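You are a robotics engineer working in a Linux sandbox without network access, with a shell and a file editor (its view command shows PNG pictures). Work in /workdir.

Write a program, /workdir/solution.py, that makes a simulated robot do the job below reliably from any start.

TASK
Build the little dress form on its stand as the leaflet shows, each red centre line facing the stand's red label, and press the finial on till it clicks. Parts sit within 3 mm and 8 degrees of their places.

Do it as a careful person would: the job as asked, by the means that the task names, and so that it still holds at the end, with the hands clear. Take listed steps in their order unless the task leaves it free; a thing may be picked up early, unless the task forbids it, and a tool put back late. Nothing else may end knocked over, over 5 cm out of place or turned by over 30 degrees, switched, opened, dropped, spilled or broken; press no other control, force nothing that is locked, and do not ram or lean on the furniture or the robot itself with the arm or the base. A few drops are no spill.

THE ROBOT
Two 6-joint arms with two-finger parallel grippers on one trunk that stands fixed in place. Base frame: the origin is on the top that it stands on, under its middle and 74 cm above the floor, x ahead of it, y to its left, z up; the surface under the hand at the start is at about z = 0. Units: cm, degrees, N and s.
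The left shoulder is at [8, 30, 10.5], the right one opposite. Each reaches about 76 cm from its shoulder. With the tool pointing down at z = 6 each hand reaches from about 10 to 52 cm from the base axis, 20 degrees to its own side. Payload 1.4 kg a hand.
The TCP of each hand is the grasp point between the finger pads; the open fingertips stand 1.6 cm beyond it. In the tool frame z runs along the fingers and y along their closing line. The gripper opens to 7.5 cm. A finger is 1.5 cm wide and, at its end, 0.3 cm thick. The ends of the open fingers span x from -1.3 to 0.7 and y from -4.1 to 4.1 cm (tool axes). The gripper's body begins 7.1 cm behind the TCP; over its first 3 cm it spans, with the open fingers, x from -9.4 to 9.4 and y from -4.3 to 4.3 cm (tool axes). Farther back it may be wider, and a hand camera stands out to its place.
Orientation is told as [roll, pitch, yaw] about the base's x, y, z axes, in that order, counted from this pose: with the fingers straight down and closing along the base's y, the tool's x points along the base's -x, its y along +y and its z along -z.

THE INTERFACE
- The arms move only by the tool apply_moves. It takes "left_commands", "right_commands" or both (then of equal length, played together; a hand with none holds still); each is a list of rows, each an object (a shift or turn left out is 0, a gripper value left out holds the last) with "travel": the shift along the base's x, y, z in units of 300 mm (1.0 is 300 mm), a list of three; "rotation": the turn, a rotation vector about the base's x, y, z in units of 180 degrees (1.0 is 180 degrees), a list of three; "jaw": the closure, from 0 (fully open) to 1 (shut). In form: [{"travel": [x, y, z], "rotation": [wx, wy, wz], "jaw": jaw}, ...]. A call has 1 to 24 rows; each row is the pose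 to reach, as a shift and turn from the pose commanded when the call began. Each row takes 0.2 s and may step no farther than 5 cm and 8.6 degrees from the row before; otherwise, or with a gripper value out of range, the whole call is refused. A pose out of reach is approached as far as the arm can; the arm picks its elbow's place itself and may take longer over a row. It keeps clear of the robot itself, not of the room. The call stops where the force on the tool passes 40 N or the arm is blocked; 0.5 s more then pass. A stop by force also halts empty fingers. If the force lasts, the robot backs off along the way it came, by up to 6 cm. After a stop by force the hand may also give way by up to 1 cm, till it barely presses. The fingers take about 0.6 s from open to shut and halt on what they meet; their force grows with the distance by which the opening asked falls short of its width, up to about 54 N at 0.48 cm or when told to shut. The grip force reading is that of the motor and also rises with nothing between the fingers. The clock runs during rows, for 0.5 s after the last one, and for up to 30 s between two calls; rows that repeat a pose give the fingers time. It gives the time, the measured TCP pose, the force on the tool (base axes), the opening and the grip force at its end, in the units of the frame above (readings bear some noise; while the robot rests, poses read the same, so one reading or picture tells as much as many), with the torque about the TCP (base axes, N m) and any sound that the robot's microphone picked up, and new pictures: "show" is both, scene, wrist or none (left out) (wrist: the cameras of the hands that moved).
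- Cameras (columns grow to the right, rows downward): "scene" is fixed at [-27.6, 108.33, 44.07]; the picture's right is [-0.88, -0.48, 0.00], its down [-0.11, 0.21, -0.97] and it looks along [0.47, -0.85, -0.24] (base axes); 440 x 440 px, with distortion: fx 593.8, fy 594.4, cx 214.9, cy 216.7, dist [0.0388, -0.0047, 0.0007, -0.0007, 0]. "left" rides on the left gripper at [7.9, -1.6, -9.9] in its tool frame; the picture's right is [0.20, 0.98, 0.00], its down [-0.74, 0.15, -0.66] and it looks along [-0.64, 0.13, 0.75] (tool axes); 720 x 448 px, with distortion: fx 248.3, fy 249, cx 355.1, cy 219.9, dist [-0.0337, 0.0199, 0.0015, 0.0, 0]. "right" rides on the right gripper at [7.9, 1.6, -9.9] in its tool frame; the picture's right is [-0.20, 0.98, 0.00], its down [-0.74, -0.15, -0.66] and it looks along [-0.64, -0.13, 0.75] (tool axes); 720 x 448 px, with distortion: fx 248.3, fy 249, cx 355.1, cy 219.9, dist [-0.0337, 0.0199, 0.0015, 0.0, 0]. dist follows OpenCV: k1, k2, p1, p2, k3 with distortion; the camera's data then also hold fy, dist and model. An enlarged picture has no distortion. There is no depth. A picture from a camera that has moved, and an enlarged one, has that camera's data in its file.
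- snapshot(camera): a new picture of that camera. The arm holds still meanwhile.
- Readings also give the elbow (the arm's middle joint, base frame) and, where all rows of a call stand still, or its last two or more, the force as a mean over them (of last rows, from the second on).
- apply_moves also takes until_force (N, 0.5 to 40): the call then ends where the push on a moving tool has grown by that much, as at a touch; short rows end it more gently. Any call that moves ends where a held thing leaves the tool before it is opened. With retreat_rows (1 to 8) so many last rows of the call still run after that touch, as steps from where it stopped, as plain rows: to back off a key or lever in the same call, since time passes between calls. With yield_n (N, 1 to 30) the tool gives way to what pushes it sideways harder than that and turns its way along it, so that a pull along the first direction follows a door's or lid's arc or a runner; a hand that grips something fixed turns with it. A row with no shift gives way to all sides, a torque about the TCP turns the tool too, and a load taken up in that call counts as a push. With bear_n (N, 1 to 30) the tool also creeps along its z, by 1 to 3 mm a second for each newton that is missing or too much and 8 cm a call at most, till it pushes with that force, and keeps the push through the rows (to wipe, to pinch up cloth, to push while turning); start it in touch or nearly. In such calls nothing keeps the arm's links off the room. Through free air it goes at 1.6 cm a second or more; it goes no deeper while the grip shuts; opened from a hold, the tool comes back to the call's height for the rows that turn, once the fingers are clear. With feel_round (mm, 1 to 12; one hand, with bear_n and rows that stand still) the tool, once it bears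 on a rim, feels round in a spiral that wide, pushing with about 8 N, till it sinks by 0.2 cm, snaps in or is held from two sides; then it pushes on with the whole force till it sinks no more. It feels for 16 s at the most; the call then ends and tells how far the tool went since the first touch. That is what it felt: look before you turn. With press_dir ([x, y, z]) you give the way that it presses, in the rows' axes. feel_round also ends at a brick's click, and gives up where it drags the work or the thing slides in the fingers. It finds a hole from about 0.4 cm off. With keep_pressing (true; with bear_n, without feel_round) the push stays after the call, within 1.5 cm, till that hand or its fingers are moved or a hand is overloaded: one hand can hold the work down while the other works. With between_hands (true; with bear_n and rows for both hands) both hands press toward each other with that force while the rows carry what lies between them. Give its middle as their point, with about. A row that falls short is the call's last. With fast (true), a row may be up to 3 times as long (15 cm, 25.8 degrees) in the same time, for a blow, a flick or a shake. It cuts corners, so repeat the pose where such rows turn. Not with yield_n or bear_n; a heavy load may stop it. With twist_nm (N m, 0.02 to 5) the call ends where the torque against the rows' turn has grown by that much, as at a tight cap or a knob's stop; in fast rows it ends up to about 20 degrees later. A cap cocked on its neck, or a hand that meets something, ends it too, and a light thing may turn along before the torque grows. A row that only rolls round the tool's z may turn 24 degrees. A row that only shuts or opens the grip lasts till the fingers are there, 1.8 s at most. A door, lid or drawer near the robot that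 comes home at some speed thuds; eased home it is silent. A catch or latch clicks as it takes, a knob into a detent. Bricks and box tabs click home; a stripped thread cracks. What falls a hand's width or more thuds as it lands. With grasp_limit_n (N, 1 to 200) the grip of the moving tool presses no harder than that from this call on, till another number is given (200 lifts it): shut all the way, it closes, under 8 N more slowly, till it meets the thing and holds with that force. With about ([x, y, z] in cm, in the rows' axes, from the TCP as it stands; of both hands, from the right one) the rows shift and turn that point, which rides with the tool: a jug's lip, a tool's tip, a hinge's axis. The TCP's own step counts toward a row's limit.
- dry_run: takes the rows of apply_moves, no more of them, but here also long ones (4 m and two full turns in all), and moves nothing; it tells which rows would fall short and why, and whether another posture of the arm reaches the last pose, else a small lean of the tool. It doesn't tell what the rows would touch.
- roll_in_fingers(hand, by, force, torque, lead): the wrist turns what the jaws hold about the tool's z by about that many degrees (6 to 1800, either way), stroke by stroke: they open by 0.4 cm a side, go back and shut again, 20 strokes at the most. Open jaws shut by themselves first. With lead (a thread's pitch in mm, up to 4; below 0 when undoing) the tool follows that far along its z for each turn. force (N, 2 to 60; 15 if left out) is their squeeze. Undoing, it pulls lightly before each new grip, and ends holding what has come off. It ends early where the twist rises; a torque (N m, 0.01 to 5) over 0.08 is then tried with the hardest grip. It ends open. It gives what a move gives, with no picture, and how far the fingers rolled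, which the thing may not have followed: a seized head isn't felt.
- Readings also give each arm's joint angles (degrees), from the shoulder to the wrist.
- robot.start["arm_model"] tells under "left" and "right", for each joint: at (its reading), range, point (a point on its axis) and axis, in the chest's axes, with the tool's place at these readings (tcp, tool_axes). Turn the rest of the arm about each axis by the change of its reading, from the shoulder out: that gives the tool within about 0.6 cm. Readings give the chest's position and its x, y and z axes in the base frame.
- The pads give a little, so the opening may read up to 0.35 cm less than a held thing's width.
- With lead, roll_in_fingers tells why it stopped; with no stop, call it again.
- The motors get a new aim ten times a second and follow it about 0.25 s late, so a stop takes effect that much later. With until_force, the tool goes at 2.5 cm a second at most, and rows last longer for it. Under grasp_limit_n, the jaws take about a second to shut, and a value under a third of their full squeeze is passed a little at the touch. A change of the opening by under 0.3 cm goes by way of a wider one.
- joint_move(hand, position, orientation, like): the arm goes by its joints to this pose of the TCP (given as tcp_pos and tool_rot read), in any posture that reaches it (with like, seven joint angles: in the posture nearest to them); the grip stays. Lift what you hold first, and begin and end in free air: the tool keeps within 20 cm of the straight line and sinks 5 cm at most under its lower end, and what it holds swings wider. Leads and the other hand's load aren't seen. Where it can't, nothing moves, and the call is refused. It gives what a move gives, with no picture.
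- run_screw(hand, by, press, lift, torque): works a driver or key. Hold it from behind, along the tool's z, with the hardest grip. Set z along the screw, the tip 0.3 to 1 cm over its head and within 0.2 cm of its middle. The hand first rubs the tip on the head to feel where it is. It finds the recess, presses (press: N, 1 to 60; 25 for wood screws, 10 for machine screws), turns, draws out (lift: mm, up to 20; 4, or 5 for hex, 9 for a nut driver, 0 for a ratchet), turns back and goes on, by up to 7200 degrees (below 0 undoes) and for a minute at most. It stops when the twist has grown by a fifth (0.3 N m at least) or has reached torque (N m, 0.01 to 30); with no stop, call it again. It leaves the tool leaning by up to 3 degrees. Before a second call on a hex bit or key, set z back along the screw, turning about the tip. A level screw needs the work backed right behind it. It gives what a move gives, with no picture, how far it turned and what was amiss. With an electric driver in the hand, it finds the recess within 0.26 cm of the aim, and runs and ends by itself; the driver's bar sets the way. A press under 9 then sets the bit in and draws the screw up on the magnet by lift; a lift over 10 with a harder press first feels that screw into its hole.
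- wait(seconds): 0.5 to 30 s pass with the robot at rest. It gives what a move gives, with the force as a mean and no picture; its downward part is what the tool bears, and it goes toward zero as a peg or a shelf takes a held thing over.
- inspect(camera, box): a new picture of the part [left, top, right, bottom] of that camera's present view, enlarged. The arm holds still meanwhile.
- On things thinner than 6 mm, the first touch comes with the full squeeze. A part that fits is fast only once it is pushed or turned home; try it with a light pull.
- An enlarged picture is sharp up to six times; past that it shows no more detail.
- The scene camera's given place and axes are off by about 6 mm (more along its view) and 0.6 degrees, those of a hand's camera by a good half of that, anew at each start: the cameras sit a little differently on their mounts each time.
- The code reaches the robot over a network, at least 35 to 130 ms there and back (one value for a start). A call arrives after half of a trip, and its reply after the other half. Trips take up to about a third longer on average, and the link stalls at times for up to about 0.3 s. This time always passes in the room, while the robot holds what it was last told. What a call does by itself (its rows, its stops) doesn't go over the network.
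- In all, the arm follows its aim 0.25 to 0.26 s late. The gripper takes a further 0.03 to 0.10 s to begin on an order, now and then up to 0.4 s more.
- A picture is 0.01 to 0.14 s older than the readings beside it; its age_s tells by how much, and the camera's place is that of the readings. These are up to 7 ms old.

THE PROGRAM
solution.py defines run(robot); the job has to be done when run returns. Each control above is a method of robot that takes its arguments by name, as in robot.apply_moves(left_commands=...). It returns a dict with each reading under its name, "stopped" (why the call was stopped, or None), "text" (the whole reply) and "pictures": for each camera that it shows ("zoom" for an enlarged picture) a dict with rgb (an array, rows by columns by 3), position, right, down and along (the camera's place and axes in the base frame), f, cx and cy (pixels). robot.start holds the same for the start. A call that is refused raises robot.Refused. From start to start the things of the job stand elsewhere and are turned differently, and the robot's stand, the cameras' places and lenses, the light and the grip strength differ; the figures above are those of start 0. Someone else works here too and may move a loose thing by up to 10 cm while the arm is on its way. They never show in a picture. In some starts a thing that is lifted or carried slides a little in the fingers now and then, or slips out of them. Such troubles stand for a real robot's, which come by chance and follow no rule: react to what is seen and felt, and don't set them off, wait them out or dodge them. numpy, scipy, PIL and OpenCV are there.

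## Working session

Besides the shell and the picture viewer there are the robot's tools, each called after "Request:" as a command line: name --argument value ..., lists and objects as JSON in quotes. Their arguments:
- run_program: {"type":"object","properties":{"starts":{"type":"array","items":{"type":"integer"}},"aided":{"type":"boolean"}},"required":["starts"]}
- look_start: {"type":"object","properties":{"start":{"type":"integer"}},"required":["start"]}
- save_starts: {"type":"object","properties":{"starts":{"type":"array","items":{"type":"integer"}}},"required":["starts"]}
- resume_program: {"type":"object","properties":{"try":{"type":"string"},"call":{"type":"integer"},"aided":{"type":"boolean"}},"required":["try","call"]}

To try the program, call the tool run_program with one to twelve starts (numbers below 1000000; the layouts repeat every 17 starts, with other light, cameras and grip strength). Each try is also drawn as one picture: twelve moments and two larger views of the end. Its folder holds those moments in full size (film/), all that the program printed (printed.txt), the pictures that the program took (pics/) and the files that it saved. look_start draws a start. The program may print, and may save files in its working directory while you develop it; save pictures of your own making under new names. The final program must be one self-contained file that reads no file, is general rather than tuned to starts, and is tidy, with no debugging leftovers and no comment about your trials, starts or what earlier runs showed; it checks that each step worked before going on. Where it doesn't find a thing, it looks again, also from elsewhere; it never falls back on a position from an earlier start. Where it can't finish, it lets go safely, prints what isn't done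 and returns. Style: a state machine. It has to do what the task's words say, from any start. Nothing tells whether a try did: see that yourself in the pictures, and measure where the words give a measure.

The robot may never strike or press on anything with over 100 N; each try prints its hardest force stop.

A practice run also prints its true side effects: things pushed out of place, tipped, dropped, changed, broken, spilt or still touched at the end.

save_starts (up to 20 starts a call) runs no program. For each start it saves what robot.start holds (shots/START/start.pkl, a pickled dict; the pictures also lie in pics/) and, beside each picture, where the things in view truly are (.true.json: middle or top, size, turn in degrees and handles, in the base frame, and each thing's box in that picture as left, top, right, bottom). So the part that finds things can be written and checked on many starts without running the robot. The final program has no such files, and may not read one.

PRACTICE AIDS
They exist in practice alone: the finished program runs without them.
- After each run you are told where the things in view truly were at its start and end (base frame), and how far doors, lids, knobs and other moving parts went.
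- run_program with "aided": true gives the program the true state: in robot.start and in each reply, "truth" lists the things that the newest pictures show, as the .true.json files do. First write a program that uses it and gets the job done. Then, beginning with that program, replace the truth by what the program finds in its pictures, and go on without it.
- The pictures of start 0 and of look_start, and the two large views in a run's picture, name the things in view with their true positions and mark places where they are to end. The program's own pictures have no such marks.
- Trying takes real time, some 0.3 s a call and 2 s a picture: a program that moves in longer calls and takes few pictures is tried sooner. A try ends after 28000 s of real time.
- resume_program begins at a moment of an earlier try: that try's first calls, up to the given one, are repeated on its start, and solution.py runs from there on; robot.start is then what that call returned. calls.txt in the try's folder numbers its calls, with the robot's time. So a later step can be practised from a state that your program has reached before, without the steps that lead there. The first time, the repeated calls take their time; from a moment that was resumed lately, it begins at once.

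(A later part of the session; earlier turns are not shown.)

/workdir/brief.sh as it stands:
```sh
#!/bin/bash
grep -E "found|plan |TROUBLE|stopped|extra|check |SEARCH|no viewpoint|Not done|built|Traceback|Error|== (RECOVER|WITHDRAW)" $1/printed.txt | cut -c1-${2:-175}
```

```bash
cd /workdir; OMP_NUM_THREADS=1 timeout 500 python3 t25.py 0 2>&1 | tail -22 | cut -c1-150; for r in 022_start27 022_start29 016_start18 016_start22; do grep "==" runs/$r/printed.txt | tail -1; ls -la --time-style=full-iso runs/$r | grep -E "finder_00[45]|printed|calls.pkl" | head -3; done
```

```text
--- layout 0
   pole 4 left grip yaw 90 tilt 20 w 0.9 FINAL [31.6  -2.    1.99] yaw 180.0 lean 0.0 0.9
   cage 4 left grip yaw 0 tilt 20 w 5.4 FINAL [31.6  -2.    6.59] yaw -90.0 lean 0.0 2.3
   hip 4 right grip yaw 180 tilt 30 w 1.2 FINAL [31.6  -2.    9.57] yaw -90.0 lean 0.0 5.9
   waist 4 right grip yaw 90 tilt 40 w 2.4 FINAL [31.6 -2.  15.2] yaw -90.0 lean 0.0 7.8
   bust 4 left grip yaw 0 tilt 50 w 0.9 FINAL [31.6  -2.   18.42] yaw -90.0 lean 0.0 9.3
   first arm 4 right grip yaw 155 tilt 35 w 2.4 FINAL [31.6  -8.37 17.79] yaw -90.0 lean 0.0 11.2
   second arm 4 left grip yaw 0 tilt 0 w 2.7 stage [41.6 28.   0.6] yaw 100.0 lean 0.0 13.0
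   second arm 99 left grip yaw 180 tilt 45 w 2.7 FINAL [31.6   4.37 17.79] yaw 90.0 lean 0.0 14.1
   neck 4 right grip yaw 135 tilt 40 w 2.7 FINAL [31.6  -2.   25.67] yaw -90.0 lean 0.0 16.2
   plate 4 left grip yaw -165 tilt 45 w 3.0 FINAL [31.6  -2.   28.08] yaw 120.0 lean 0.0 18.2
   finial 4 right grip yaw 135 tilt 45 w 2.3 FINAL [31.6  -2.   28.88] yaw -90.0 lean 0.0 21.5
The form is built and the finial has clicked.
   legs 12 clock 390 calls 267 cpu 25
== WITHDRAW finial call 780 clock 1123.7 real 1654 cpu 136
-rw-r--r--  1 agent agent 2165613 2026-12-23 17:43:37.950713271 +0000 calls.pkl
-rw-r--r--  1 agent agent 6800916 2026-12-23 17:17:36.010647391 +0000 finder_0041.pkl
-rw-r--r--  1 agent agent   34350 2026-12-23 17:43:37.886713268 +0000 printed.txt
== WITHDRAW second arm call 993 clock 1662.3 real 2619 cpu 546
-rw-r--r--  1 agent agent  3159853 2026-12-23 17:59:41.458753910 +0000 calls.pkl
-rw-r--r--  1 agent agent  9789548 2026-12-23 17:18:11.186648875 +0000 finder_0051.pkl
-rw-r--r--  1 agent agent    41266 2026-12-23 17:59:41.422753909 +0000 printed.txt
-rw-r--r--  1 agent agent    1408 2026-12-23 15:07:31.214318198 +0000 printed.txt
-rw-r--r--  1 agent agent    1440 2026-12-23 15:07:23.074317854 +0000 printed.txt
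```

Request:
run_program --starts '[34,35,42,43]' --aided true

```text
start 34: the program ran to its end; ended at 907 s after 621 calls; force stops 0; side effects: none; picture: runs/025_start34/film.png
truly, at the start (base frame, cm): square form pole middle [45.6, 11.0, 5.4], turned -90.0 degrees; skirt cage middle [30.0, 9.1, 2.1], turned -16.0 degrees; hip section middle [46.6, -8.8, 4.0], turned -180.0 degrees; waist section middle [8.8, -10.3, 2.2], turned -83.0 degrees; bust section middle [34.6, 23.6, 4.8], turned -16.0 degrees; neck section middle [37.6, -31.8, 2.5], turned -88.0 degrees; form arm middle [52.2, -21.3, 4.2], turned -79.0 degrees; form arm middle [33.8, 37.1, 3.6], turned 0.0 degrees; neck plate middle [19.7, -15.8, 1.0], turned 92.0 degrees; wooden finial middle [49.0, -34.2, 2.1], turned -135.0 degrees; blue project board middle [35.6, -2.0, 1.4], turned -90.0 degrees; small form stand middle [31.6, -2.0, 2.6], turned -90.0 degrees; dress form leaflet middle [65.4, -2.0, 13.3], turned -90.0 degrees
truly, at the end (base frame, cm): square form pole middle [31.6, -2.0, 6.8], turned -180.0 degrees; skirt cage middle [31.6, -2.0, 8.1], turned -89.0 degrees; hip section middle [31.7, -2.0, 13.0], turned -90.0 degrees; waist section middle [31.5, -2.0, 17.4], turned -90.0 degrees; bust section middle [31.1, -2.0, 22.6], turned -90.0 degrees; neck section middle [31.6, -2.1, 27.5], turned -89.0 degrees; form arm middle [31.6, -7.9, 21.3], turned -90.0 degrees; form arm middle [31.5, 3.8, 21.3], turned 90.0 degrees; neck plate middle [31.6, -2.1, 28.4], turned 101.0 degrees; wooden finial middle [31.5, -2.1, 30.3], turned -171.0 degrees
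 836.8 real 1533 cpu 155
      refit 0.94 #584 finial [31.78 -2.31 31.33] yaw 120.5 lean 0.6 TRUE d[-0.05  0.04  0.04] yaw -171 tilt 1 (own yaw 120)
   sight [0.14 2.61 0.77] base 0.64 [-0.7 -0.8 -1. ]
   slid 0.11 0.7
== LINE_UP finial call 584 clock 855.5 real 1574 cpu 159
   settle [0.01 0.04 1.01] [-0.5  0.1 -0.5]
      refit 0.95 #590 finial [31.77 -2.12 29.7 ] yaw 120.6 lean 0.2 TRUE d[0.02 0.12 0.01] yaw -171 tilt 0 (own yaw 120)
   sight [0.05 0.97 0.21] base 0.61 [0.6 0.3 0.2]
   slid 0.03 0.3
== ENTER finial call 590 clock 860.2 real 1584 cpu 159
   push 0.27 [-0.01 -0.06  0.26] [0.  0.7 1.1]
      refit 0.91 #594 finial [31.75 -2.2  28.99] yaw 120.5 lean 0.1 TRUE d[0.01 0.05 0.  ] yaw -171 tilt 0 (own yaw 120)
   sight [0.03 0.25 0.17] base 0.63 [ 0.1 -0.1 -0.1]
== PRESS finial call 594 clock 863.6 real 1593 cpu 159
   push 0.22 [-0.01 -0.05  0.23] [-0.2  0.6  0.7]
   push 0.05 [ 0.01 -0.07  0.21] [ 0.   0.2 -0.6]
   push -0.20 [0.   0.11 0.09] [-0.4 -1.4 -1.3]
   push -0.20 [0.09 0.07 0.08] [0.6 0.2 1.7]
   push -0.20 [ 0.04 -0.05  0.07] [-1.3 -0.5 -0.6]
   push -0.20 [ 0.   -0.03  0.06] [-0.3 -0.6  2.2]
   push -0.20 [-0.03  0.05  0.06] [-1.  -0.6  1.7]
   push -0.20 [-0.07  0.13  0.  ] [-0.3 -1.6 -0.5]
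   push -0.20 [ 0.07  0.02 -0.  ] [1.8 0.1 3.1]
   [604] extra {'heard': 'snap'}
   push -0.20 [ 0.02  0.05 -0.05] [1.  0.4 3.6]
== RELEASE finial call 604 clock 875.8 real 1625 cpu 159
   eased [ 0.06  0.02 -0.05] [ 1.1 -0.3  2.7]
== CHECK finial call 608 clock 880.6 real 1633 cpu 159
      refit 0.93 #610 finial [31.8  -2.23 28.76] yaw -89.3 lean 0.5 TRUE d[ 0.05  0.1  -0.03] yaw -171 tilt 0 (own yaw -89)
   check finial [0.01 0.02 0.4 ] finial [31.8  -2.23 28.76] yaw -89.3 lean 0.5 TRUE d[ 0.05  0.1  -0.03] yaw -171 tilt 0 (own yaw -89)
== CHOOSE finial call 610 clock 880.6 real 1636 cpu 160
== AUDIT finial call 610 clock 880.6 real 1636 cpu 160
      refit 0.85 #615 arm [31.83 -8.11 17.65] yaw -90.3 lean 4.5 TRUE d[ 0.01  0.09 -0.04] yaw -90 tilt 5 (own yaw -91)
   check first arm [0.15 0.06 4.43] arm [31.83 -8.11 17.65] yaw -90.3 lean 4.5 TRUE d[ 0.01  0.09 -0.04] yaw -90 tilt 5 (own yaw -91)
      refit 0.83 #620 arm [31.81  3.62 17.65] yaw 91.2 lean 4.0 TRUE d[ 0.2  -0.04 -0.04] yaw 90 tilt 5 (own yaw 91)
   check second arm [0.29 0.02 4.21] arm [31.81  3.62 17.65] yaw 91.2 lean 4.0 TRUE d[ 0.2  -0.04 -0.04] yaw 90 tilt 5 (own yaw 91)
== WITHDRAW finial call 620 clock 901.5 real 1672 cpu 164
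The form is built and the finial has clicked.

start 35: the program ran to its end; ended at 943 s after 681 calls; force stops 0; side effects: none; picture: runs/025_start35/film.png
truly, at the start (base frame, cm): square form pole middle [45.6, 31.0, 5.4], turned -90.0 degrees; skirt cage middle [19.0, 35.7, 2.1], turned -25.0 degrees; hip section middle [42.3, -16.5, 4.0], turned -103.0 degrees; waist section middle [38.1, 43.4, 2.8], turned -58.0 degrees; bust section middle [45.3, 19.0, 4.8], turned -166.0 degrees; neck section middle [32.2, 31.7, 2.5], turned 29.0 degrees; form arm middle [24.2, -20.8, 3.6], turned 100.0 degrees; form arm middle [19.3, 50.0, 4.2], turned 136.0 degrees; neck plate middle [17.2, -5.4, 1.0], turned 39.0 degrees; wooden finial middle [28.7, -12.4, 2.1], turned -167.0 degrees; blue project board middle [35.6, 18.0, 1.4], turned -90.0 degrees; small form stand middle [31.6, 18.0, 2.6], turned -90.0 degrees; dress form leaflet middle [65.6, 16.4, 13.3], turned -90.0 degrees
truly, at the end (base frame, cm): skirt cage middle [31.6, 18.0, 8.1], turned -91.0 degrees; hip section middle [31.8, 18.0, 13.0], turned -91.0 degrees; waist section middle [31.6, 17.9, 17.4], turned -91.0 degrees; bust section middle [31.2, 18.0, 22.6], turned -92.0 degrees; neck section middle [31.6, 18.0, 27.5], turned -92.0 degrees; form arm middle [31.5, 12.1, 21.3], turned -91.0 degrees; form arm middle [31.8, 23.8, 21.3], turned 88.0 degrees; neck plate middle [31.6, 18.0, 28.4], turned 83.0 degrees; wooden finial middle [31.6, 18.0, 30.3], turned -138.0 degrees; small form stand middle [31.6, 18.0, 2.6], turned -90.0 degrees; blue project board middle [35.6, 18.0, 1.4], turned -90.0 degrees
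28.89 -12.78   0.59] yaw 0.3 lean 0.2 TRUE d[ 0.05 -0.01 -0.  ] yaw -168 tilt 0 (own yaw -0)
   at [-0.04  0.01  0.01] [-0.5  0.1  0.6]
   gap 2.1 2.229178842827194
== PRESENT finial call 637 clock 882.1 real 1659 cpu 128
      refit 0.78 #647 finial [31.75 17.57 31.76] yaw 29.2 lean 1.0 TRUE d[ 0.04  0.04 -0.03] yaw -139 tilt 1 (own yaw 29)
   sight [0.26 3.05 0.87] base 0.69 [-0.1 -0.8  0. ]
   slid 0.10 0.5
== LINE_UP finial call 647 clock 898.3 real 1692 cpu 130
   settle [-0.   -0.08  0.98] [1.3 0.  2.2]
   settle [0.09 0.07 0.99] [-1.5 -0.4 -1.3]
   settle [0.05 0.03 0.98] [ 0.3  0.  -0.3]
      refit 0.86 #655 finial [31.63 17.71 29.68] yaw 29.3 lean 0.6 TRUE d[ 0.03  0.06 -0.01] yaw -139 tilt 1 (own yaw 29)
   sight [0.09 0.97 0.38] base 0.72 [ 0.1 -0.4 -0.8]
   slid 0.03 0.3
== ENTER finial call 656 clock 905.8 real 1708 cpu 130
   push 0.27 [-0.08  0.02  0.21] [ 0.5  0.2 -0.2]
      refit 0.84 #660 finial [31.49 17.69 28.89] yaw 29.2 lean 0.4 TRUE d[0.01 0.03 0.  ] yaw -138 tilt 0 (own yaw 29)
   sight [0.05 0.19 0.49] base 0.70 [ 0.6 -0.3  1.2]
== PRESS finial call 660 clock 908.9 real 1720 cpu 131
   push 0.22 [-0.03  0.02  0.19] [ 0.1  0.6 -0.1]
   push 0.05 [ 0.1  -0.09  0.16] [ 0.6 -1.   1.6]
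   push -0.20 [ 0.1  -0.04  0.11] [-0.2 -0.4  2.5]
   [664] extra {'heard': 'snap'}
   push -0.20 [ 0.04 -0.05  0.05] [-0.3 -0.3  1.2]
== RELEASE finial call 664 clock 914.1 real 1735 cpu 131
   eased [ 0.01 -0.01  0.05] [-0.3 -0.3 -0.2]
== CHECK finial call 668 clock 918.9 real 1744 cpu 131
      refit 0.82 #670 finial [31.51 17.68 28.76] yaw -90.9 lean 0.1 TRUE d[ 0.02  0.03 -0.03] yaw -138 tilt 0 (own yaw -91)
   check finial [0.01 0.06 0.38] finial [31.51 17.68 28.76] yaw -90.9 lean 0.1 TRUE d[ 0.02  0.03 -0.03] yaw -138 tilt 0 (own yaw -91)
== CHOOSE finial call 670 clock 918.9 real 1747 cpu 131
== AUDIT finial call 670 clock 918.9 real 1747 cpu 131
      refit 0.77 #675 arm [31.41 11.74 17.61] yaw -92.2 lean 2.7 TRUE d[ 0.07  0.17 -0.08] yaw -91 tilt 5 (own yaw -93)
   check first arm [ 0.19 -0.    3.08] arm [31.41 11.74 17.61] yaw -92.2 lean 2.7 TRUE d[ 0.07  0.17 -0.08] yaw -91 tilt 5 (own yaw -93)
      refit 0.85 #680 arm [31.73 23.54 17.6 ] yaw 86.4 lean 4.6 TRUE d[ 0.12  0.04 -0.08] yaw 88 tilt 5 (own yaw 86)
   check second arm [0.05 0.07 5.36] arm [31.73 23.54 17.6 ] yaw 86.4 lean 4.6 TRUE d[ 0.12  0.04 -0.08] yaw 88 tilt 5 (own yaw 86)
== WITHDRAW finial call 680 clock 938.6 real 1779 cpu 135
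The form is built and the finial has clicked.

start 42: the program ran to its end; ended at 875 s after 429 calls; force stops 0; side effects: none; picture: runs/025_start42/film.png
truly, at the start (base frame, cm): square form pole middle [45.6, 16.0, 5.4], turned -90.0 degrees; skirt cage middle [13.9, -2.1, 1.8], turned 121.0 degrees; hip section middle [47.3, -31.9, 3.9], turned -67.0 degrees; waist section middle [1.9, 16.7, 2.2], turned 14.0 degrees; bust section middle [27.6, 21.1, 4.8], turned -137.0 degrees; neck section middle [40.9, 8.1, 2.5], turned -23.0 degrees; form arm middle [51.8, -17.9, 4.2], turned -68.0 degrees; form arm middle [35.0, 36.2, 4.2], turned 37.0 degrees; wooden finial middle [51.4, -9.9, 2.1], turned 96.0 degrees; blue project board middle [35.6, 3.0, 1.4], turned -90.0 degrees; small form stand middle [31.6, 3.0, 2.6], turned -90.0 degrees; dress form leaflet middle [65.4, 3.0, 13.3], turned -90.0 degrees
truly, at the end (base frame, cm): square form pole middle [31.6, 3.0, 6.8], turned -89.0 degrees; skirt cage middle [31.6, 3.0, 8.1], turned 92.0 degrees; hip section middle [31.8, 3.0, 13.0], turned -89.0 degrees; waist section middle [-4.1, 19.3, 2.2], turned 5.0 degrees; bust section middle [27.6, 21.1, 4.8], turned -137.0 degrees; neck section middle [46.6, 33.0, 2.5], turned -38.0 degrees; form arm middle [51.8, -17.9, 4.2], turned -68.0 degrees; form arm middle [35.0, 36.2, 4.2], turned 37.0 degrees; neck plate middle [27.4, -15.7, 1.0], turned 103.0 degrees; wooden finial middle [51.4, -9.9, 2.1], turned 96.0 degrees
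 [0.1  0.05 0.5 ] hip [31.4   2.9   9.57] yaw -89.0 lean 0.1 TRUE d[ 0.06 -0.04 -0.03] yaw -89 tilt 0 (own yaw -89)
== CHOOSE hip call 209 clock 322.1 real 590 cpu 63
   plan waist 4 left grip yaw -90 tilt 10 w 2.4 stage [26.32 32.95  0.6 ] yaw 40.0 lean 0.0
== FETCH waist call 209 clock 322.1 real 590 cpu 64
      round waist 0.04
== SEARCH waist call 215 clock 336.7 real 606 cpu 64
      find waist False [0.08 0.11 0.  ]
      find waist True [0.08 0.11 0.   0.   0.   0.   0.   0.   0.11]
      find waist False [0.11 0.   0.  ]
      find waist True [0.11 0.   0.   0.   0.   0.   0.   0.   0.  ]
      find waist False [0.14 0.17 0.15]
      find waist True [0.14 0.17 0.15 0.18 0.18 0.14 0.17 0.16 0.09]
      find waist False [0.15 0.15 0.15]
      find waist True [0.15 0.15 0.15 0.17 0.15 0.12 0.12 0.16 0.13]
TROUBLE Trouble('waist not found')
== RECOVER waist call 283 clock 491.6 real 804 cpu 98
== CHOOSE waist call 284 clock 506.0 real 813 cpu 98
== SEARCH waist call 284 clock 506.0 real 813 cpu 98
      find waist False [0.1  0.15 0.11]
      find waist True [0.1  0.15 0.11 0.18 0.17 0.17 0.13 0.19 0.18]
      find waist False [0.1 0.  0. ]
      find waist True [0.1  0.   0.   0.   0.   0.16 0.   0.   0.  ]
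      find waist False [0.14 0.17 0.16]
      find waist True [0.14 0.17 0.16 0.16 0.15 0.15 0.19 0.12 0.2 ]
      find waist False [0.13 0.15 0.15]
      find waist True [0.13 0.15 0.15 0.16 0.12 0.11 0.14 0.19 0.1 ]
TROUBLE Trouble('waist not found')
== RECOVER waist call 354 clock 673.6 real 1050 cpu 131
== CHOOSE waist call 355 clock 686.8 real 1061 cpu 131
== SEARCH waist call 355 clock 686.8 real 1061 cpu 131
      find waist False [0.   0.1  0.08]
      find waist True [0.   0.1  0.08 0.   0.14 0.   0.   0.15 0.11]
      find waist False [0.1  0.   0.08]
      find waist True [0.1  0.   0.08 0.   0.   0.   0.   0.   0.  ]
      find waist False [0.17 0.14 0.16]
      find waist True [0.17 0.14 0.16 0.21 0.21 0.21 0.19 0.16 0.15]
      find waist False [0.18 0.13 0.15]
      find waist True [0.18 0.13 0.15 0.11 0.18 0.15 0.18 0.13 0.21]
TROUBLE Trouble('waist not found')
== RECOVER waist call 426 clock 852.3 real 1323 cpu 170
== CHOOSE waist call 427 clock 867.8 real 1339 cpu 171
== PUT_AWAY waist call 427 clock 867.8 real 1340 cpu 171
== LOWER waist call 427 clock 867.8 real 1340 cpu 171
== WITHDRAW waist call 427 clock 867.8 real 1340 cpu 171
Not done: waist, bust, first arm, second arm, neck, plate, finial not in place (waist not found).

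start 43: the program ran to its end; ended at 947 s after 696 calls; force stops 0; side effects: none; picture: runs/025_start43/film.png
truly, at the start (base frame, cm): square form pole middle [45.6, 11.0, 5.4], turned -90.0 degrees; skirt cage middle [17.5, 29.2, 2.1], turned 166.0 degrees; hip section middle [47.5, -28.4, 4.0], turned 127.0 degrees; waist section middle [20.2, -0.3, 2.8], turned -35.0 degrees; bust section middle [47.3, 30.9, 4.8], turned -161.0 degrees; neck section middle [35.7, -23.2, 2.5], turned -115.0 degrees; form arm middle [39.8, -15.4, 4.2], turned -154.0 degrees; form arm middle [42.7, 1.5, 4.2], turned -40.0 degrees; neck plate middle [17.1, -16.7, 1.0], turned -162.0 degrees; wooden finial middle [30.9, 6.9, 2.1], turned -55.0 degrees; blue project board middle [35.6, -2.0, 1.4], turned -90.0 degrees; small form stand middle [31.6, -2.0, 2.6], turned -90.0 degrees; dress form leaflet middle [65.5, 1.1, 13.3], turned -90.0 degrees
truly, at the end (base frame, cm): skirt cage middle [31.6, -2.0, 8.1], turned 90.0 degrees; hip section middle [31.8, -2.0, 13.0], turned -89.0 degrees; waist section middle [31.6, -2.0, 17.4], turned -90.0 degrees; bust section middle [31.2, -2.1, 22.6], turned -90.0 degrees; neck section middle [31.6, -2.0, 27.5], turned -89.0 degrees; form arm middle [31.7, -7.9, 21.3], turned -90.0 degrees; form arm middle [31.6, 3.8, 21.3], turned 90.0 degrees; neck plate middle [31.6, -2.0, 28.4], turned -139.0 degrees; wooden finial middle [31.6, -2.0, 30.3], turned -60.0 degrees
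ial 1.00
      refit 0.93 #646 finial [21.78 13.05  0.59] yaw 20.0 lean 0.0 TRUE d[ 0.01 -0.    0.  ] yaw -42 tilt 0 (own yaw 20)
   at [ 0.02 -0.07 -0.1 ] [ 0.9  1.2 -0.1]
   gap 2.1 2.3078157578531058
== PRESENT finial call 653 clock 887.3 real 1674 cpu 166
      refit 0.96 #662 finial [31.7  -1.79 31.88] yaw 1.7 lean 0.6 TRUE d[ 0.05 -0.03 -0.01] yaw -60 tilt 1 (own yaw 2)
   sight [0.25 3.21 0.37] base 0.64 [-0.3  0.6  1.5]
   slid 0.26 0.5
== LINE_UP finial call 662 clock 901.6 real 1708 cpu 168
   settle [0.05 0.05 0.99] [1.  0.6 1.3]
   settle [-0.05 -0.06  1.02] [ 0.5 -0.1  0.3]
   settle [-0.03 -0.03  1.23] [-1.6 -2.5 -1.9]
      refit 0.96 #670 finial [31.74 -2.12 29.86] yaw 1.9 lean 0.6 TRUE d[-0.    0.05 -0.03] yaw -60 tilt 1 (own yaw 2)
   sight [0.15 1.2  0.31] base 0.65 [-1.6 -0.4 -0.5]
   slid 0.07 0.3
== ENTER finial call 671 clock 909.3 real 1725 cpu 168
   push 0.27 [-0.02  0.07  0.39] [0.1 0.8 0.7]
      refit 0.96 #675 finial [31.66 -1.89 29.04] yaw 2.0 lean 0.3 TRUE d[ 0.02 -0.02 -0.05] yaw -59 tilt 0 (own yaw 2)
   sight [0.05 0.38 0.3 ] base 0.65 [0.8 0.1 1.8]
== PRESS finial call 675 clock 911.9 real 1735 cpu 169
   push 0.22 [0.02 0.01 0.25] [0.3 1.6 1.4]
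   push 0.05 [0.   0.02 0.21] [0.9 0.8 1.1]
   push -0.20 [0.08 0.1  0.18] [0.7 0.6 2. ]
   [679] extra {'heard': 'snap'}
   push -0.20 [0.05 0.01 0.07] [-0.4  0.5  1. ]
== RELEASE finial call 679 clock 917.0 real 1749 cpu 169
   eased [ 0.05 -0.    0.06] [0.7 0.  0.7]
== CHECK finial call 683 clock 921.8 real 1758 cpu 169
      refit 0.89 #685 finial [31.71 -2.   28.75] yaw -89.4 lean 0.1 TRUE d[-0.02 -0.03 -0.04] yaw -60 tilt 0 (own yaw -89)
   check finial [0.02 0.1  0.37] finial [31.71 -2.   28.75] yaw -89.4 lean 0.1 TRUE d[-0.02 -0.03 -0.04] yaw -60 tilt 0 (own yaw -89)
== CHOOSE finial call 685 clock 921.8 real 1761 cpu 169
== AUDIT finial call 685 clock 921.8 real 1761 cpu 169
      refit 0.90 #690 arm [31.73 -7.86 17.68] yaw -88.8 lean 4.5 TRUE d[-0.07  0.06 -0.01] yaw -90 tilt 5 (own yaw -89)
   check first arm [0.1  0.07 4.74] arm [31.73 -7.86 17.68] yaw -88.8 lean 4.5 TRUE d[-0.07  0.06 -0.01] yaw -90 tilt 5 (own yaw -89)
      refit 0.69 #695 arm [31.73  3.9  17.66] yaw 89.2 lean 4.0 TRUE d[ 0.06 -0.01 -0.03] yaw 90 tilt 5 (own yaw 89)
   check second arm [0.17 0.04 4.32] arm [31.73  3.9  17.66] yaw 89.2 lean 4.0 TRUE d[ 0.06 -0.01 -0.03] yaw 90 tilt 5 (own yaw 89)
== WITHDRAW finial call 695 clock 941.9 real 1792 cpu 173
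The form is built and the finial has clicked.
```

View /workdir/runs/025_start42/film.png

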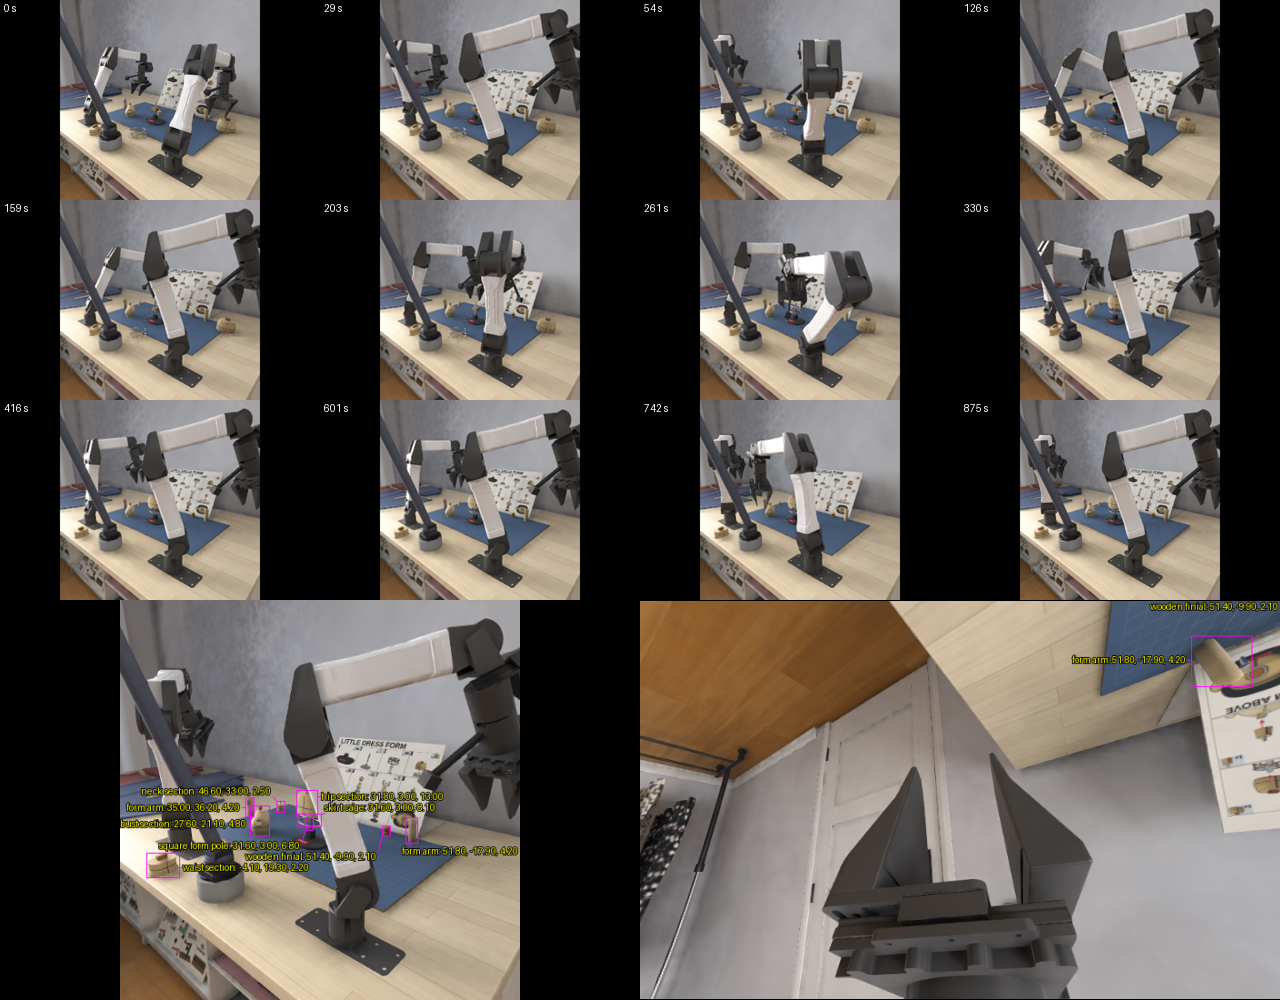

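```bash
cd /workdir; for s in 34 35 42 43; do echo "##### $s"; ./brief.sh runs/025_start$s 150 | grep -v -E "found|check "; done; ls runs
```

```text
##### 34
   plan pole 4 left grip yaw 0 tilt 20 w 0.9 FINAL [31.86 -2.22  2.04] yaw -89.7 lean 0.2
   plan cage 4 left grip yaw 180 tilt 20 w 5.4 FINAL [31.95 -2.17  6.58] yaw 90.4 lean 0.4
   plan hip 4 right grip yaw 180 tilt 30 w 1.2 FINAL [31.87 -2.18  9.58] yaw -91.3 lean 0.3
   plan waist 4 right grip yaw 90 tilt 45 w 2.4 FINAL [32.   -2.29 15.17] yaw -94.2 lean 0.1
   plan bust 4 left grip yaw 0 tilt 50 w 0.9 FINAL [31.91 -2.19 18.38] yaw -93.9 lean 0.2
   plan first arm 4 right grip yaw 155 tilt 35 w 2.4 FINAL [31.45 -8.45 17.66] yaw -94.2 lean 0.2
   plan second arm 4 left grip yaw 0 tilt 0 w 2.7 stage [41.75 27.79  0.6 ] yaw 100.0 lean 0.0
   plan second arm 99 left grip yaw 180 tilt 45 w 2.7 FINAL [32.27  4.02 17.74] yaw 86.2 lean 0.6
   plan neck 4 right grip yaw 135 tilt 40 w 2.7 FINAL [31.8  -2.24 25.56] yaw -89.7 lean 0.4
   plan plate 4 left grip yaw -75 tilt 45 w 3.0 FINAL [31.8  -2.27 27.91] yaw 16.1 lean 0.1
   plan finial 4 right grip yaw -15 tilt 50 w 2.2 FINAL [31.78 -2.21 28.7 ] yaw 61.0 lean 0.1
   [547] extra {'heard': 'thud', 'stopped in row 21 (right hand)': 'the held thing left the tool; the commanded pose is now the measured one'}
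   [547] stopped: stopped in row 21 (right hand): the held thing left the tool; the commanded pose is now the measured one
TROUBLE Trouble('the part has left the fingers')
== RECOVER finial call 547 clock 784.1 real 1437 cpu 138
== SEARCH finial call 548 clock 785.9 real 1440 cpu 139
   plan finial 4 right grip yaw -75 tilt 80 w 2.2 FINAL [31.78 -2.21 28.7 ] yaw 121.0 lean 0.1
   [604] extra {'heard': 'snap'}
== WITHDRAW finial call 620 clock 901.5 real 1672 cpu 164
The form is built and the finial has clicked.
##### 35
   plan bust -inf left grip yaw 90 tilt 60 w 1.3 stage [26.28 42.61  0.6 ] yaw -60.0 lean 0.0
   plan neck -inf left grip yaw -15 tilt 10 w 2.7 stage [46.24 47.77  0.6 ] yaw -40.0 lean 0.0
   plan pole 4 left grip yaw 0 tilt 10 w 0.9 FINAL [31.51 17.68  2.08] yaw 0.3 lean 0.5
   plan cage 4 left grip yaw 0 tilt 15 w 5.4 FINAL [31.57 17.69  6.6 ] yaw -90.6 lean 0.4
   plan hip 4 right grip yaw 180 tilt 50 w 1.2 FINAL [31.56 17.65  9.59] yaw -89.9 lean 0.4
   plan waist 4 left grip yaw 90 tilt 25 w 2.4 FINAL [31.61 17.66 15.17] yaw -91.0 lean 0.1
   plan bust 4 left grip yaw 90 tilt 40 w 1.3 FINAL [31.57 17.73 18.36] yaw -90.9 lean 0.1
== SEARCH bust call 296 clock 428.9 real 775 cpu 69
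   plan bust 4 left grip yaw 90 tilt 40 w 1.3 FINAL [31.57 17.73 18.36] yaw -90.9 lean 0.1
   plan first arm 4 right grip yaw 180 tilt 5 w 2.7 stage [36.69 -7.31  0.6 ] yaw -140.0 lean 0.0
   plan first arm 99 right grip yaw 180 tilt 45 w 2.7 FINAL [31.42 11.44 17.64] yaw -91.0 lean 0.3
TROUBLE Trouble('the first arm has slid in the fingers')
== RECOVER first arm call 413 clock 578.4 real 1036 cpu 83
   plan first arm 4 right grip yaw -165 tilt 45 w 2.5 stage [46.65 -2.23  0.6 ] yaw -160.0 lean 0.0
   plan first arm 99 right grip yaw 180 tilt 45 w 2.7 FINAL [31.44 11.38 17.62] yaw -91.1 lean 0.3
   plan second arm 4 left grip yaw -155 tilt 45 w 2.4 FINAL [31.71 24.02 17.65] yaw 89.0 lean 0.4
   plan neck 4 left grip yaw 60 tilt 40 w 2.7 FINAL [31.56 17.68 25.55] yaw -91.0 lean 0.3
   plan plate 4 left grip yaw -75 tilt 45 w 3.0 FINAL [31.51 17.7  27.93] yaw 44.2 lean 0.5
   plan finial 4 left grip yaw -60 tilt 45 w 2.2 FINAL [31.49 17.67 28.73] yaw 28.9 lean 0.3
   [664] extra {'heard': 'snap'}
== WITHDRAW finial call 680 clock 938.6 real 1779 cpu 135
The form is built and the finial has clicked.
##### 42
   plan neck -inf left grip yaw -45 tilt 20 w 2.7 stage [46.32 32.93  0.6 ] yaw -40.0 lean 0.0
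   plan pole 4 left grip yaw -90 tilt 15 w 0.9 FINAL [31.31  2.97  2.06] yaw 90.6 lean 0.1
   plan cage 4 left grip yaw 180 tilt 15 w 5.4 FINAL [31.29  3.    6.6 ] yaw 91.7 lean 0.1
   plan hip 4 right grip yaw 90 tilt 35 w 2.4 FINAL [31.29  2.9   9.57] yaw -88.9 lean 0.2
   plan waist 4 left grip yaw -90 tilt 10 w 2.4 stage [26.32 32.95  0.6 ] yaw 40.0 lean 0.0
== SEARCH waist call 215 clock 336.7 real 606 cpu 64
== RECOVER waist call 283 clock 491.6 real 804 cpu 98
== SEARCH waist call 284 clock 506.0 real 813 cpu 98
== RECOVER waist call 354 clock 673.6 real 1050 cpu 131
== SEARCH waist call 355 clock 686.8 real 1061 cpu 131
== RECOVER waist call 426 clock 852.3 real 1323 cpu 170
== WITHDRAW waist call 427 clock 867.8 real 1340 cpu 171
##### 43
   plan second arm -inf left grip yaw 0 tilt 15 w 2.7 stage [26.8  23.04  0.6 ] yaw 40.0 lean 0.0
   plan finial -inf left grip yaw -60 tilt 25 w 2.2 stage [21.77 13.05  0.6 ] yaw 20.0 lean 0.0
   plan pole 4 left grip yaw -90 tilt 20 w 0.9 FINAL [31.75 -1.95  2.06] yaw -0.3 lean 0.4
   plan cage 4 left grip yaw 36 tilt 0 w 6.6 stage [36.8  23.01  0.6 ] yaw -20.0 lean 0.0
TROUBLE Trouble('the fingers missed the cage')
== RECOVER cage call 200 clock 286.8 real 542 cpu 75
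   plan cage 99 left grip yaw -36 tilt 5 w 6.5 stage [36.79 18.01  0.6 ] yaw -20.0 lean 0.0
   plan cage 99 left grip yaw 12 tilt 15 w 5.6 stage [31.79 18.02  0.6 ] yaw 0.0 lean 0.0
   plan cage 99 left grip yaw 0 tilt 20 w 5.4 FINAL [31.85 -1.88  6.6 ] yaw -90.8 lean 0.9
   plan hip 4 right grip yaw 180 tilt 30 w 1.2 FINAL [31.76 -1.9   9.57] yaw -90.8 lean 0.9
   plan waist 4 left grip yaw 0 tilt 35 w 1.1 FINAL [31.84 -2.03 15.14] yaw -89.1 lean 0.0
   plan bust 4 left grip yaw 90 tilt 60 w 1.3 FINAL [31.72 -1.99 18.35] yaw -90.1 lean 0.0
   plan first arm 4 right grip yaw 180 tilt 45 w 2.7 FINAL [31.72 -8.41 17.64] yaw -90.4 lean 0.3
   plan second arm 4 left grip yaw 0 tilt 0 w 2.7 stage [41.81 28.    0.6 ] yaw 100.0 lean 0.0
   plan second arm 99 left grip yaw 180 tilt 40 w 2.7 FINAL [31.68  4.2  17.73] yaw 90.2 lean 0.8
   plan neck 4 right grip yaw 135 tilt 40 w 2.7 FINAL [31.74 -2.11 25.55] yaw -90.3 lean 0.4
   plan plate 4 left grip yaw -90 tilt 45 w 3.0 FINAL [31.68 -2.02 27.92] yaw 30.3 lean 0.3
   plan finial 4 right grip yaw 45 tilt 45 w 2.3 FINAL [31.79 -1.94 28.69] yaw 1.3 lean 0.1
   [679] extra {'heard': 'snap'}
== WITHDRAW finial call 695 clock 941.9 real 1792 cpu 173
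The form is built and the finial has clicked.
002_start1
003_start11
004_start11
005_start11
006_start11
007_start3
008_start10
009_start3
010_start3
011_start3
012_start3
013_start3
014_start3
015_start3
016_start18
016_start22
017_start20
018_start7
019_start20
020_start22
021_start22
022_start27
022_start29
025_start34
025_start35
025_start42
025_start43
```

```bash
cd /workdir; sed -n '/== PRESENT hip/,/== CHOOSE waist/p' runs/025_start34/printed.txt | cut -c1-170 | head -90
```

```text
== PRESENT hip call 182 clock 304.1 real 566 cpu 78
      refit 0.85 #191 hip [32.03 -2.39 13.58] yaw -91.3 lean 1.5 TRUE d[ 0.04  0.04 -0.03] yaw -92 tilt 2 (own yaw -91)
   sight [0.18 4.01 2.14] base 0.66 [ 0.4 -0.5 -0.2]
   slid 0.14 2.3
== LINE_UP hip call 191 clock 319.4 real 592 cpu 80
   settle [-0.01  0.13  2.44] [ 1.1 -0.5 -1.1]
   settle [-0.13  0.02  2.39] [ 1.8  1.1 -0.1]
   settle [ 0.03 -0.1   2.36] [ 0.   0.2 -0.9]
      refit 0.82 #199 hip [31.89 -2.31 11.89] yaw -93.0 lean 0.3 TRUE d[ 0.12  0.01 -0.01] yaw -94 tilt 0 (own yaw -93)
   sight [0.07 2.34 0.89] base 0.69 [-0.3 -0.4 -1.2]
   slid 0.04 0.8
== ENTER hip call 200 clock 327.5 real 605 cpu 81
   push 1.63 [0.06 0.02 1.82] [1.7 0.8 0.7]
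   push 1.63 [-0.05  0.01  1.54] [0.5 0.6 0.3]
      refit 0.82 #205 hip [31.91 -2.29 11.11] yaw -93.7 lean 0.3 TRUE d[0.04 0.03 0.01] yaw -94 tilt 0 (own yaw -94)
   sight [0.02 1.57 0.83] base 0.70 [ 0.5  0.8 -0.3]
== SEAT hip call 205 clock 331.4 real 614 cpu 81
   push 0.68 [ 0.   -0.01  0.65] [ 1.   0.3 -0.2]
   push 0.05 [-0.01  0.03  0.05] [0.7 0.4 0.8]
   push -0.15 [-0.05 -0.13  0.02] [-0.6  0.5  1.2]
      refit 0.82 #211 hip [31.96 -2.34  9.54] yaw -94.0 lean 0.9 TRUE d[ 0.06 -0.05 -0.06] yaw -95 tilt 1 (own yaw -94)
   sight [0.12 0.   0.71] base 0.74 [0.5 0.6 0.9]
== RELEASE hip call 211 clock 337.9 real 630 cpu 81
   eased [-0.05 -0.13  0.01] [-0.4  0.3  0.1]
== CHECK hip call 215 clock 343.6 real 638 cpu 81
      refit 0.83 #217 hip [32.01 -2.28  9.54] yaw -94.2 lean 0.1 TRUE d[ 0.12 -0.05 -0.06] yaw -95 tilt 0 (own yaw -94)
   check hip [ 0.11 -0.    0.56] hip [32.01 -2.28  9.54] yaw -94.2 lean 0.1 TRUE d[ 0.12 -0.05 -0.06] yaw -95 tilt 0 (own yaw -94)
== CHOOSE hip call 217 clock 343.6 real 640 cpu 82
   plan waist 4 right grip yaw 90 tilt 45 w 2.4 FINAL [32.   -2.29 15.17] yaw -94.2 lean 0.1
== FETCH waist call 217 clock 343.6 real 640 cpu 82
      round waist 0.89
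      round plate 0.76
      refit 0.76 #223 waist [  9.08 -10.57   0.01] yaw -82.4 lean 0.1 TRUE d[-0.03  0.04  0.01] yaw -83 tilt 0 (own yaw -83)
   at [0.   0.07 0.04] [0.1 1.  2.2]
   gap 2.29 2.36
== PRESENT waist call 233 clock 367.6 real 667 cpu 83
      refit 0.81 #242 waist [31.67 -2.37 18.31] yaw -94.2 lean 0.5 TRUE d[ 0.11 -0.02  0.01] yaw -94 tilt 1 (own yaw -94)
   sight [0.31 3.15 0.47] base 0.75 [ 0.1  0.  -0.2]
   slid 0.10 0.4
== LINE_UP waist call 242 clock 381.2 real 689 cpu 84
   settle [ 0.   -0.03  1.56] [0.7 1.1 0.2]
      refit 0.82 #248 waist [31.98 -2.34 16.67] yaw -94.2 lean 0.1 TRUE d[-0.    0.   -0.03] yaw -94 tilt 0 (own yaw -94)
   sight [0.12 1.51 0.24] base 0.84 [ 0.1  1.6 -0.5]
   slid 0.04 0.2
== ENTER waist call 249 clock 387.1 real 698 cpu 84
   push 0.78 [-0.04  0.02  0.76] [ 0.3  1.2 -0.5]
      refit 0.81 #253 waist [31.9  -2.21 15.93] yaw -94.1 lean 0.2 TRUE d[-0.08  0.03 -0.07] yaw -94 tilt 0 (own yaw -94)
   sight [0.02 0.78 0.31] base 0.87 [ 0.3  1.2 -0.7]
== SEAT waist call 253 clock 389.9 real 707 cpu 85
   push 0.39 [ 0.02 -0.03  0.54] [-0.3  1.7  1.5]
   push 0.05 [-0.03 -0.02  0.01] [-0.3  1.2  0.4]
   push -0.15 [-0.01 -0.07  0.  ] [-0.1  0.1 -0.7]
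      refit 0.69 #259 waist [31.9  -2.28 15.15] yaw -94.1 lean 0.3 TRUE d[ 0.03  0.06 -0.05] yaw -94 tilt 0 (own yaw -94)
   sight [0.02 0.   0.05] base 0.71 [0.3 0.3 0.4]
== RELEASE waist call 259 clock 395.5 real 720 cpu 85
   eased [0.02 0.03 0.03] [-0.8 -2.2 -1.2]
== CHECK waist call 263 clock 401.0 real 728 cpu 85
      refit 0.78 #265 waist [31.91 -2.2  15.16] yaw -93.9 lean 0.2 TRUE d[ 0.04  0.05 -0.04] yaw -94 tilt 0 (own yaw -94)
   check waist [0.02 0.01 0.18] waist [31.91 -2.2  15.16] yaw -93.9 lean 0.2 TRUE d[ 0.04  0.05 -0.04] yaw -94 tilt 0 (own yaw -94)
== CHOOSE waist call 265 clock 401.0 real 730 cpu 86
```

```bash
cd /workdir; sed -n '/== CHOOSE pole/,/== PRESENT cage/p' runs/025_start43/printed.txt | cut -c1-170 | head -60;  sed -n '/== CHOOSE bust/,/== CHOOSE first arm call 41/p' runs/025_start35/printed.txt | tail -42 | cut -c1-170
```

```text
== CHOOSE pole call 183 clock 261.8 real 512 cpu 73
   plan cage 4 left grip yaw 36 tilt 0 w 6.6 stage [36.8  23.01  0.6 ] yaw -20.0 lean 0.0
== FETCH cage call 183 clock 261.8 real 513 cpu 74
      round finial 0.97
      round cage 0.92
      refit 0.69 #189 cage [17.71 29.32  0.68] yaw -14.5 lean 0.3 TRUE d[-0.01  0.05  0.08] yaw 166 tilt 0 (own yaw -14)
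   at [-0.08  0.03 -0.02] [-0.2 -1.  -0.2]
   gap 5.4 6.5849117818653955
TROUBLE Trouble('the fingers missed the cage')
== RECOVER cage call 200 clock 286.8 real 542 cpu 75
== CHOOSE cage call 201 clock 287.9 real 543 cpu 75
   plan cage 99 left grip yaw -36 tilt 5 w 6.5 stage [36.79 18.01  0.6 ] yaw -20.0 lean 0.0
== FETCH cage call 201 clock 287.9 real 544 cpu 76
      round second arm 0.94
      round cage 0.66
      refit 0.69 #206 cage [16.97 29.13  0.7 ] yaw 9.5 lean 0.1 TRUE d[0.05 0.06 0.1 ] yaw -170 tilt 0 (own yaw 10)
== CHOOSE cage call 206 clock 297.4 real 555 cpu 78
   plan cage 99 left grip yaw 12 tilt 15 w 5.6 stage [31.79 18.02  0.6 ] yaw 0.0 lean 0.0
== FETCH cage call 206 clock 297.4 real 556 cpu 79
      round finial 0.96
      round cage 0.91
      refit 0.69 #211 cage [16.95 29.14  0.69] yaw 9.5 lean 0.5 TRUE d[0.03 0.06 0.09] yaw -170 tilt 0 (own yaw 10)
   at [-0.04  0.03 -0.02] [0.2 0.1 1.2]
   gap 5.38 5.569089346888177
== SET_DOWN cage call 220 clock 315.9 real 581 cpu 80
      round second arm 0.95
      refit 0.69 #224 cage [32.03 17.99  3.98] yaw 2.9 lean 1.4 TRUE d[ 0.01 -0.03  0.08] yaw -177 tilt 1 (own yaw 3)
   slid 0.14 2.4
   down [-0.09 -0.12  0.14] [0.8 0.  0. ]
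   down [-0.04 -0.04  0.11] [ 1.4 -1.3  2.5]
   down [-0.06 -0.06  0.08] [ 0.6 -0.7  3.9]
      refit 0.76 #233 cage [31.67 17.9   0.62] yaw -0.0 lean 0.1 TRUE d[-0.02  0.07  0.02] yaw 180 tilt 0 (own yaw 0)
== CHOOSE cage call 233 clock 331.4 real 611 cpu 83
   plan cage 99 left grip yaw 0 tilt 20 w 5.4 FINAL [31.85 -1.88  6.6 ] yaw -90.8 lean 0.9
== FETCH cage call 233 clock 331.4 real 611 cpu 83
      round second arm 0.99
      round cage 0.91
      refit 0.80 #238 cage [31.69 17.88  0.6 ] yaw -0.3 lean 0.2 TRUE d[-0.    0.05  0.  ] yaw 180 tilt 0 (own yaw -0)
   at [-0.04  0.   -0.08] [0.  0.2 0.8]
   gap 5.38 5.4
== PRESENT cage call 247 clock 347.1 real 634 cpu 84
== SEAT bust call 345 clock 489.6 real 873 cpu 75
   push 0.39 [0.01 0.04 0.84] [0.4 0.9 0.1]
   push 0.05 [0.01 0.02 0.01] [ 0.4 -0.2  6.1]
   push -0.15 [-0.13  0.07 -0.04] [-2.6 -0.2  3. ]
      refit 0.72 #351 bust [31.51 17.8  18.29] yaw -91.3 lean 0.3 TRUE d[-0.    0.09 -0.1 ] yaw -92 tilt 0 (own yaw -92)
   sight [ 0.04 -0.01  0.43] base 0.58 [-0.8  0.3  5.4]
== RELEASE bust call 351 clock 496.0 real 894 cpu 76
   eased [-0.14 -0.02 -0.01] [-0.8  1.9  4.4]
   eased [-0.09  0.04 -0.02] [-0.6  0.5  3.6]
   eased [-0.06  0.01 -0.01] [-1.7  0.8  3.3]
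   eased [-0.02 -0.05  0.01] [-0.5  1.   1.7]
== CHECK bust call 358 clock 503.6 real 911 cpu 76
      refit 0.74 #360 bust [31.53 17.8  18.3 ] yaw -91.0 lean 0.3 TRUE d[ 0.03  0.14 -0.09] yaw -92 tilt 0 (own yaw -91)
   check bust [0.04 0.   0.32] bust [31.53 17.8  18.3 ] yaw -91.0 lean 0.3 TRUE d[ 0.03  0.14 -0.09] yaw -92 tilt 0 (own yaw -91)
== CHOOSE bust call 360 clock 503.6 real 914 cpu 76
   plan first arm 4 right grip yaw 180 tilt 5 w 2.7 stage [36.69 -7.31  0.6 ] yaw -140.0 lean 0.0
== FETCH first arm call 360 clock 503.6 real 915 cpu 77
      round first arm 0.84
      round finial 0.96
      refit 0.64 #367 arm [ 24.38 -20.94  -0.02] yaw 100.5 lean 0.2 TRUE d[ 0.03 -0.04 -0.02] yaw 100 tilt 0 (own yaw 100)
   at [ 0.08 -0.06 -0.07] [ 0.5 -0.2 -0.7]
   gap 2.46 2.7011543194931753
== SET_DOWN first arm call 377 clock 531.5 real 952 cpu 78
      round stand 0.83
      refit 0.88 #382 arm [36.79 -7.49  6.47] yaw -140.0 lean 1.7 TRUE d[ 0.21  0.21 -0.14] yaw -141 tilt 1 (own yaw -140)
   slid 0.11 1.8
   down [ 0.04 -0.04 -0.12] [-1.2 -0.3  2.2]
      refit 0.56 #389 arm [36.57 -7.3   0.58] yaw -126.3 lean 0.3 TRUE d[-0.02  0.16 -0.02] yaw -141 tilt 0 (own yaw -127)
== CHOOSE first arm call 389 clock 549.2 real 987 cpu 79
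   plan first arm 99 right grip yaw 180 tilt 45 w 2.7 FINAL [31.42 11.44 17.64] yaw -91.0 lean 0.3
== FETCH first arm call 389 clock 549.2 real 988 cpu 80
      round first arm 1.00
      refit 0.65 #394 arm [36.63 -7.19  0.5 ] yaw -125.9 lean 0.5 TRUE d[ 0.05  0.26 -0.09] yaw -141 tilt 0 (own yaw -126)
   at [-0.14 -0.06 -0.14] [ 0.4 -0.3 -0.3]
   gap 2.46 2.7011543194931753
== PRESENT first arm call 404 clock 567.6 real 1011 cpu 80
      refit 0.81 #413 arm [31.57 11.48 21.14] yaw -106.5 lean 1.0 TRUE d[ 0.09  0.1  -0.05] yaw -107 tilt 1 (own yaw -107)
   sight [ 0.54  3.54 15.39] base 0.76 [-1.7 -1.1 -0.6]
   slid 0.38 14.7
TROUBLE Trouble('the first arm has slid in the fingers')
== RECOVER first arm call 413 clock 578.4 real 1036 cpu 83
== CHOOSE first arm call 414 clock 581.0 real 1040 cpu 83
```

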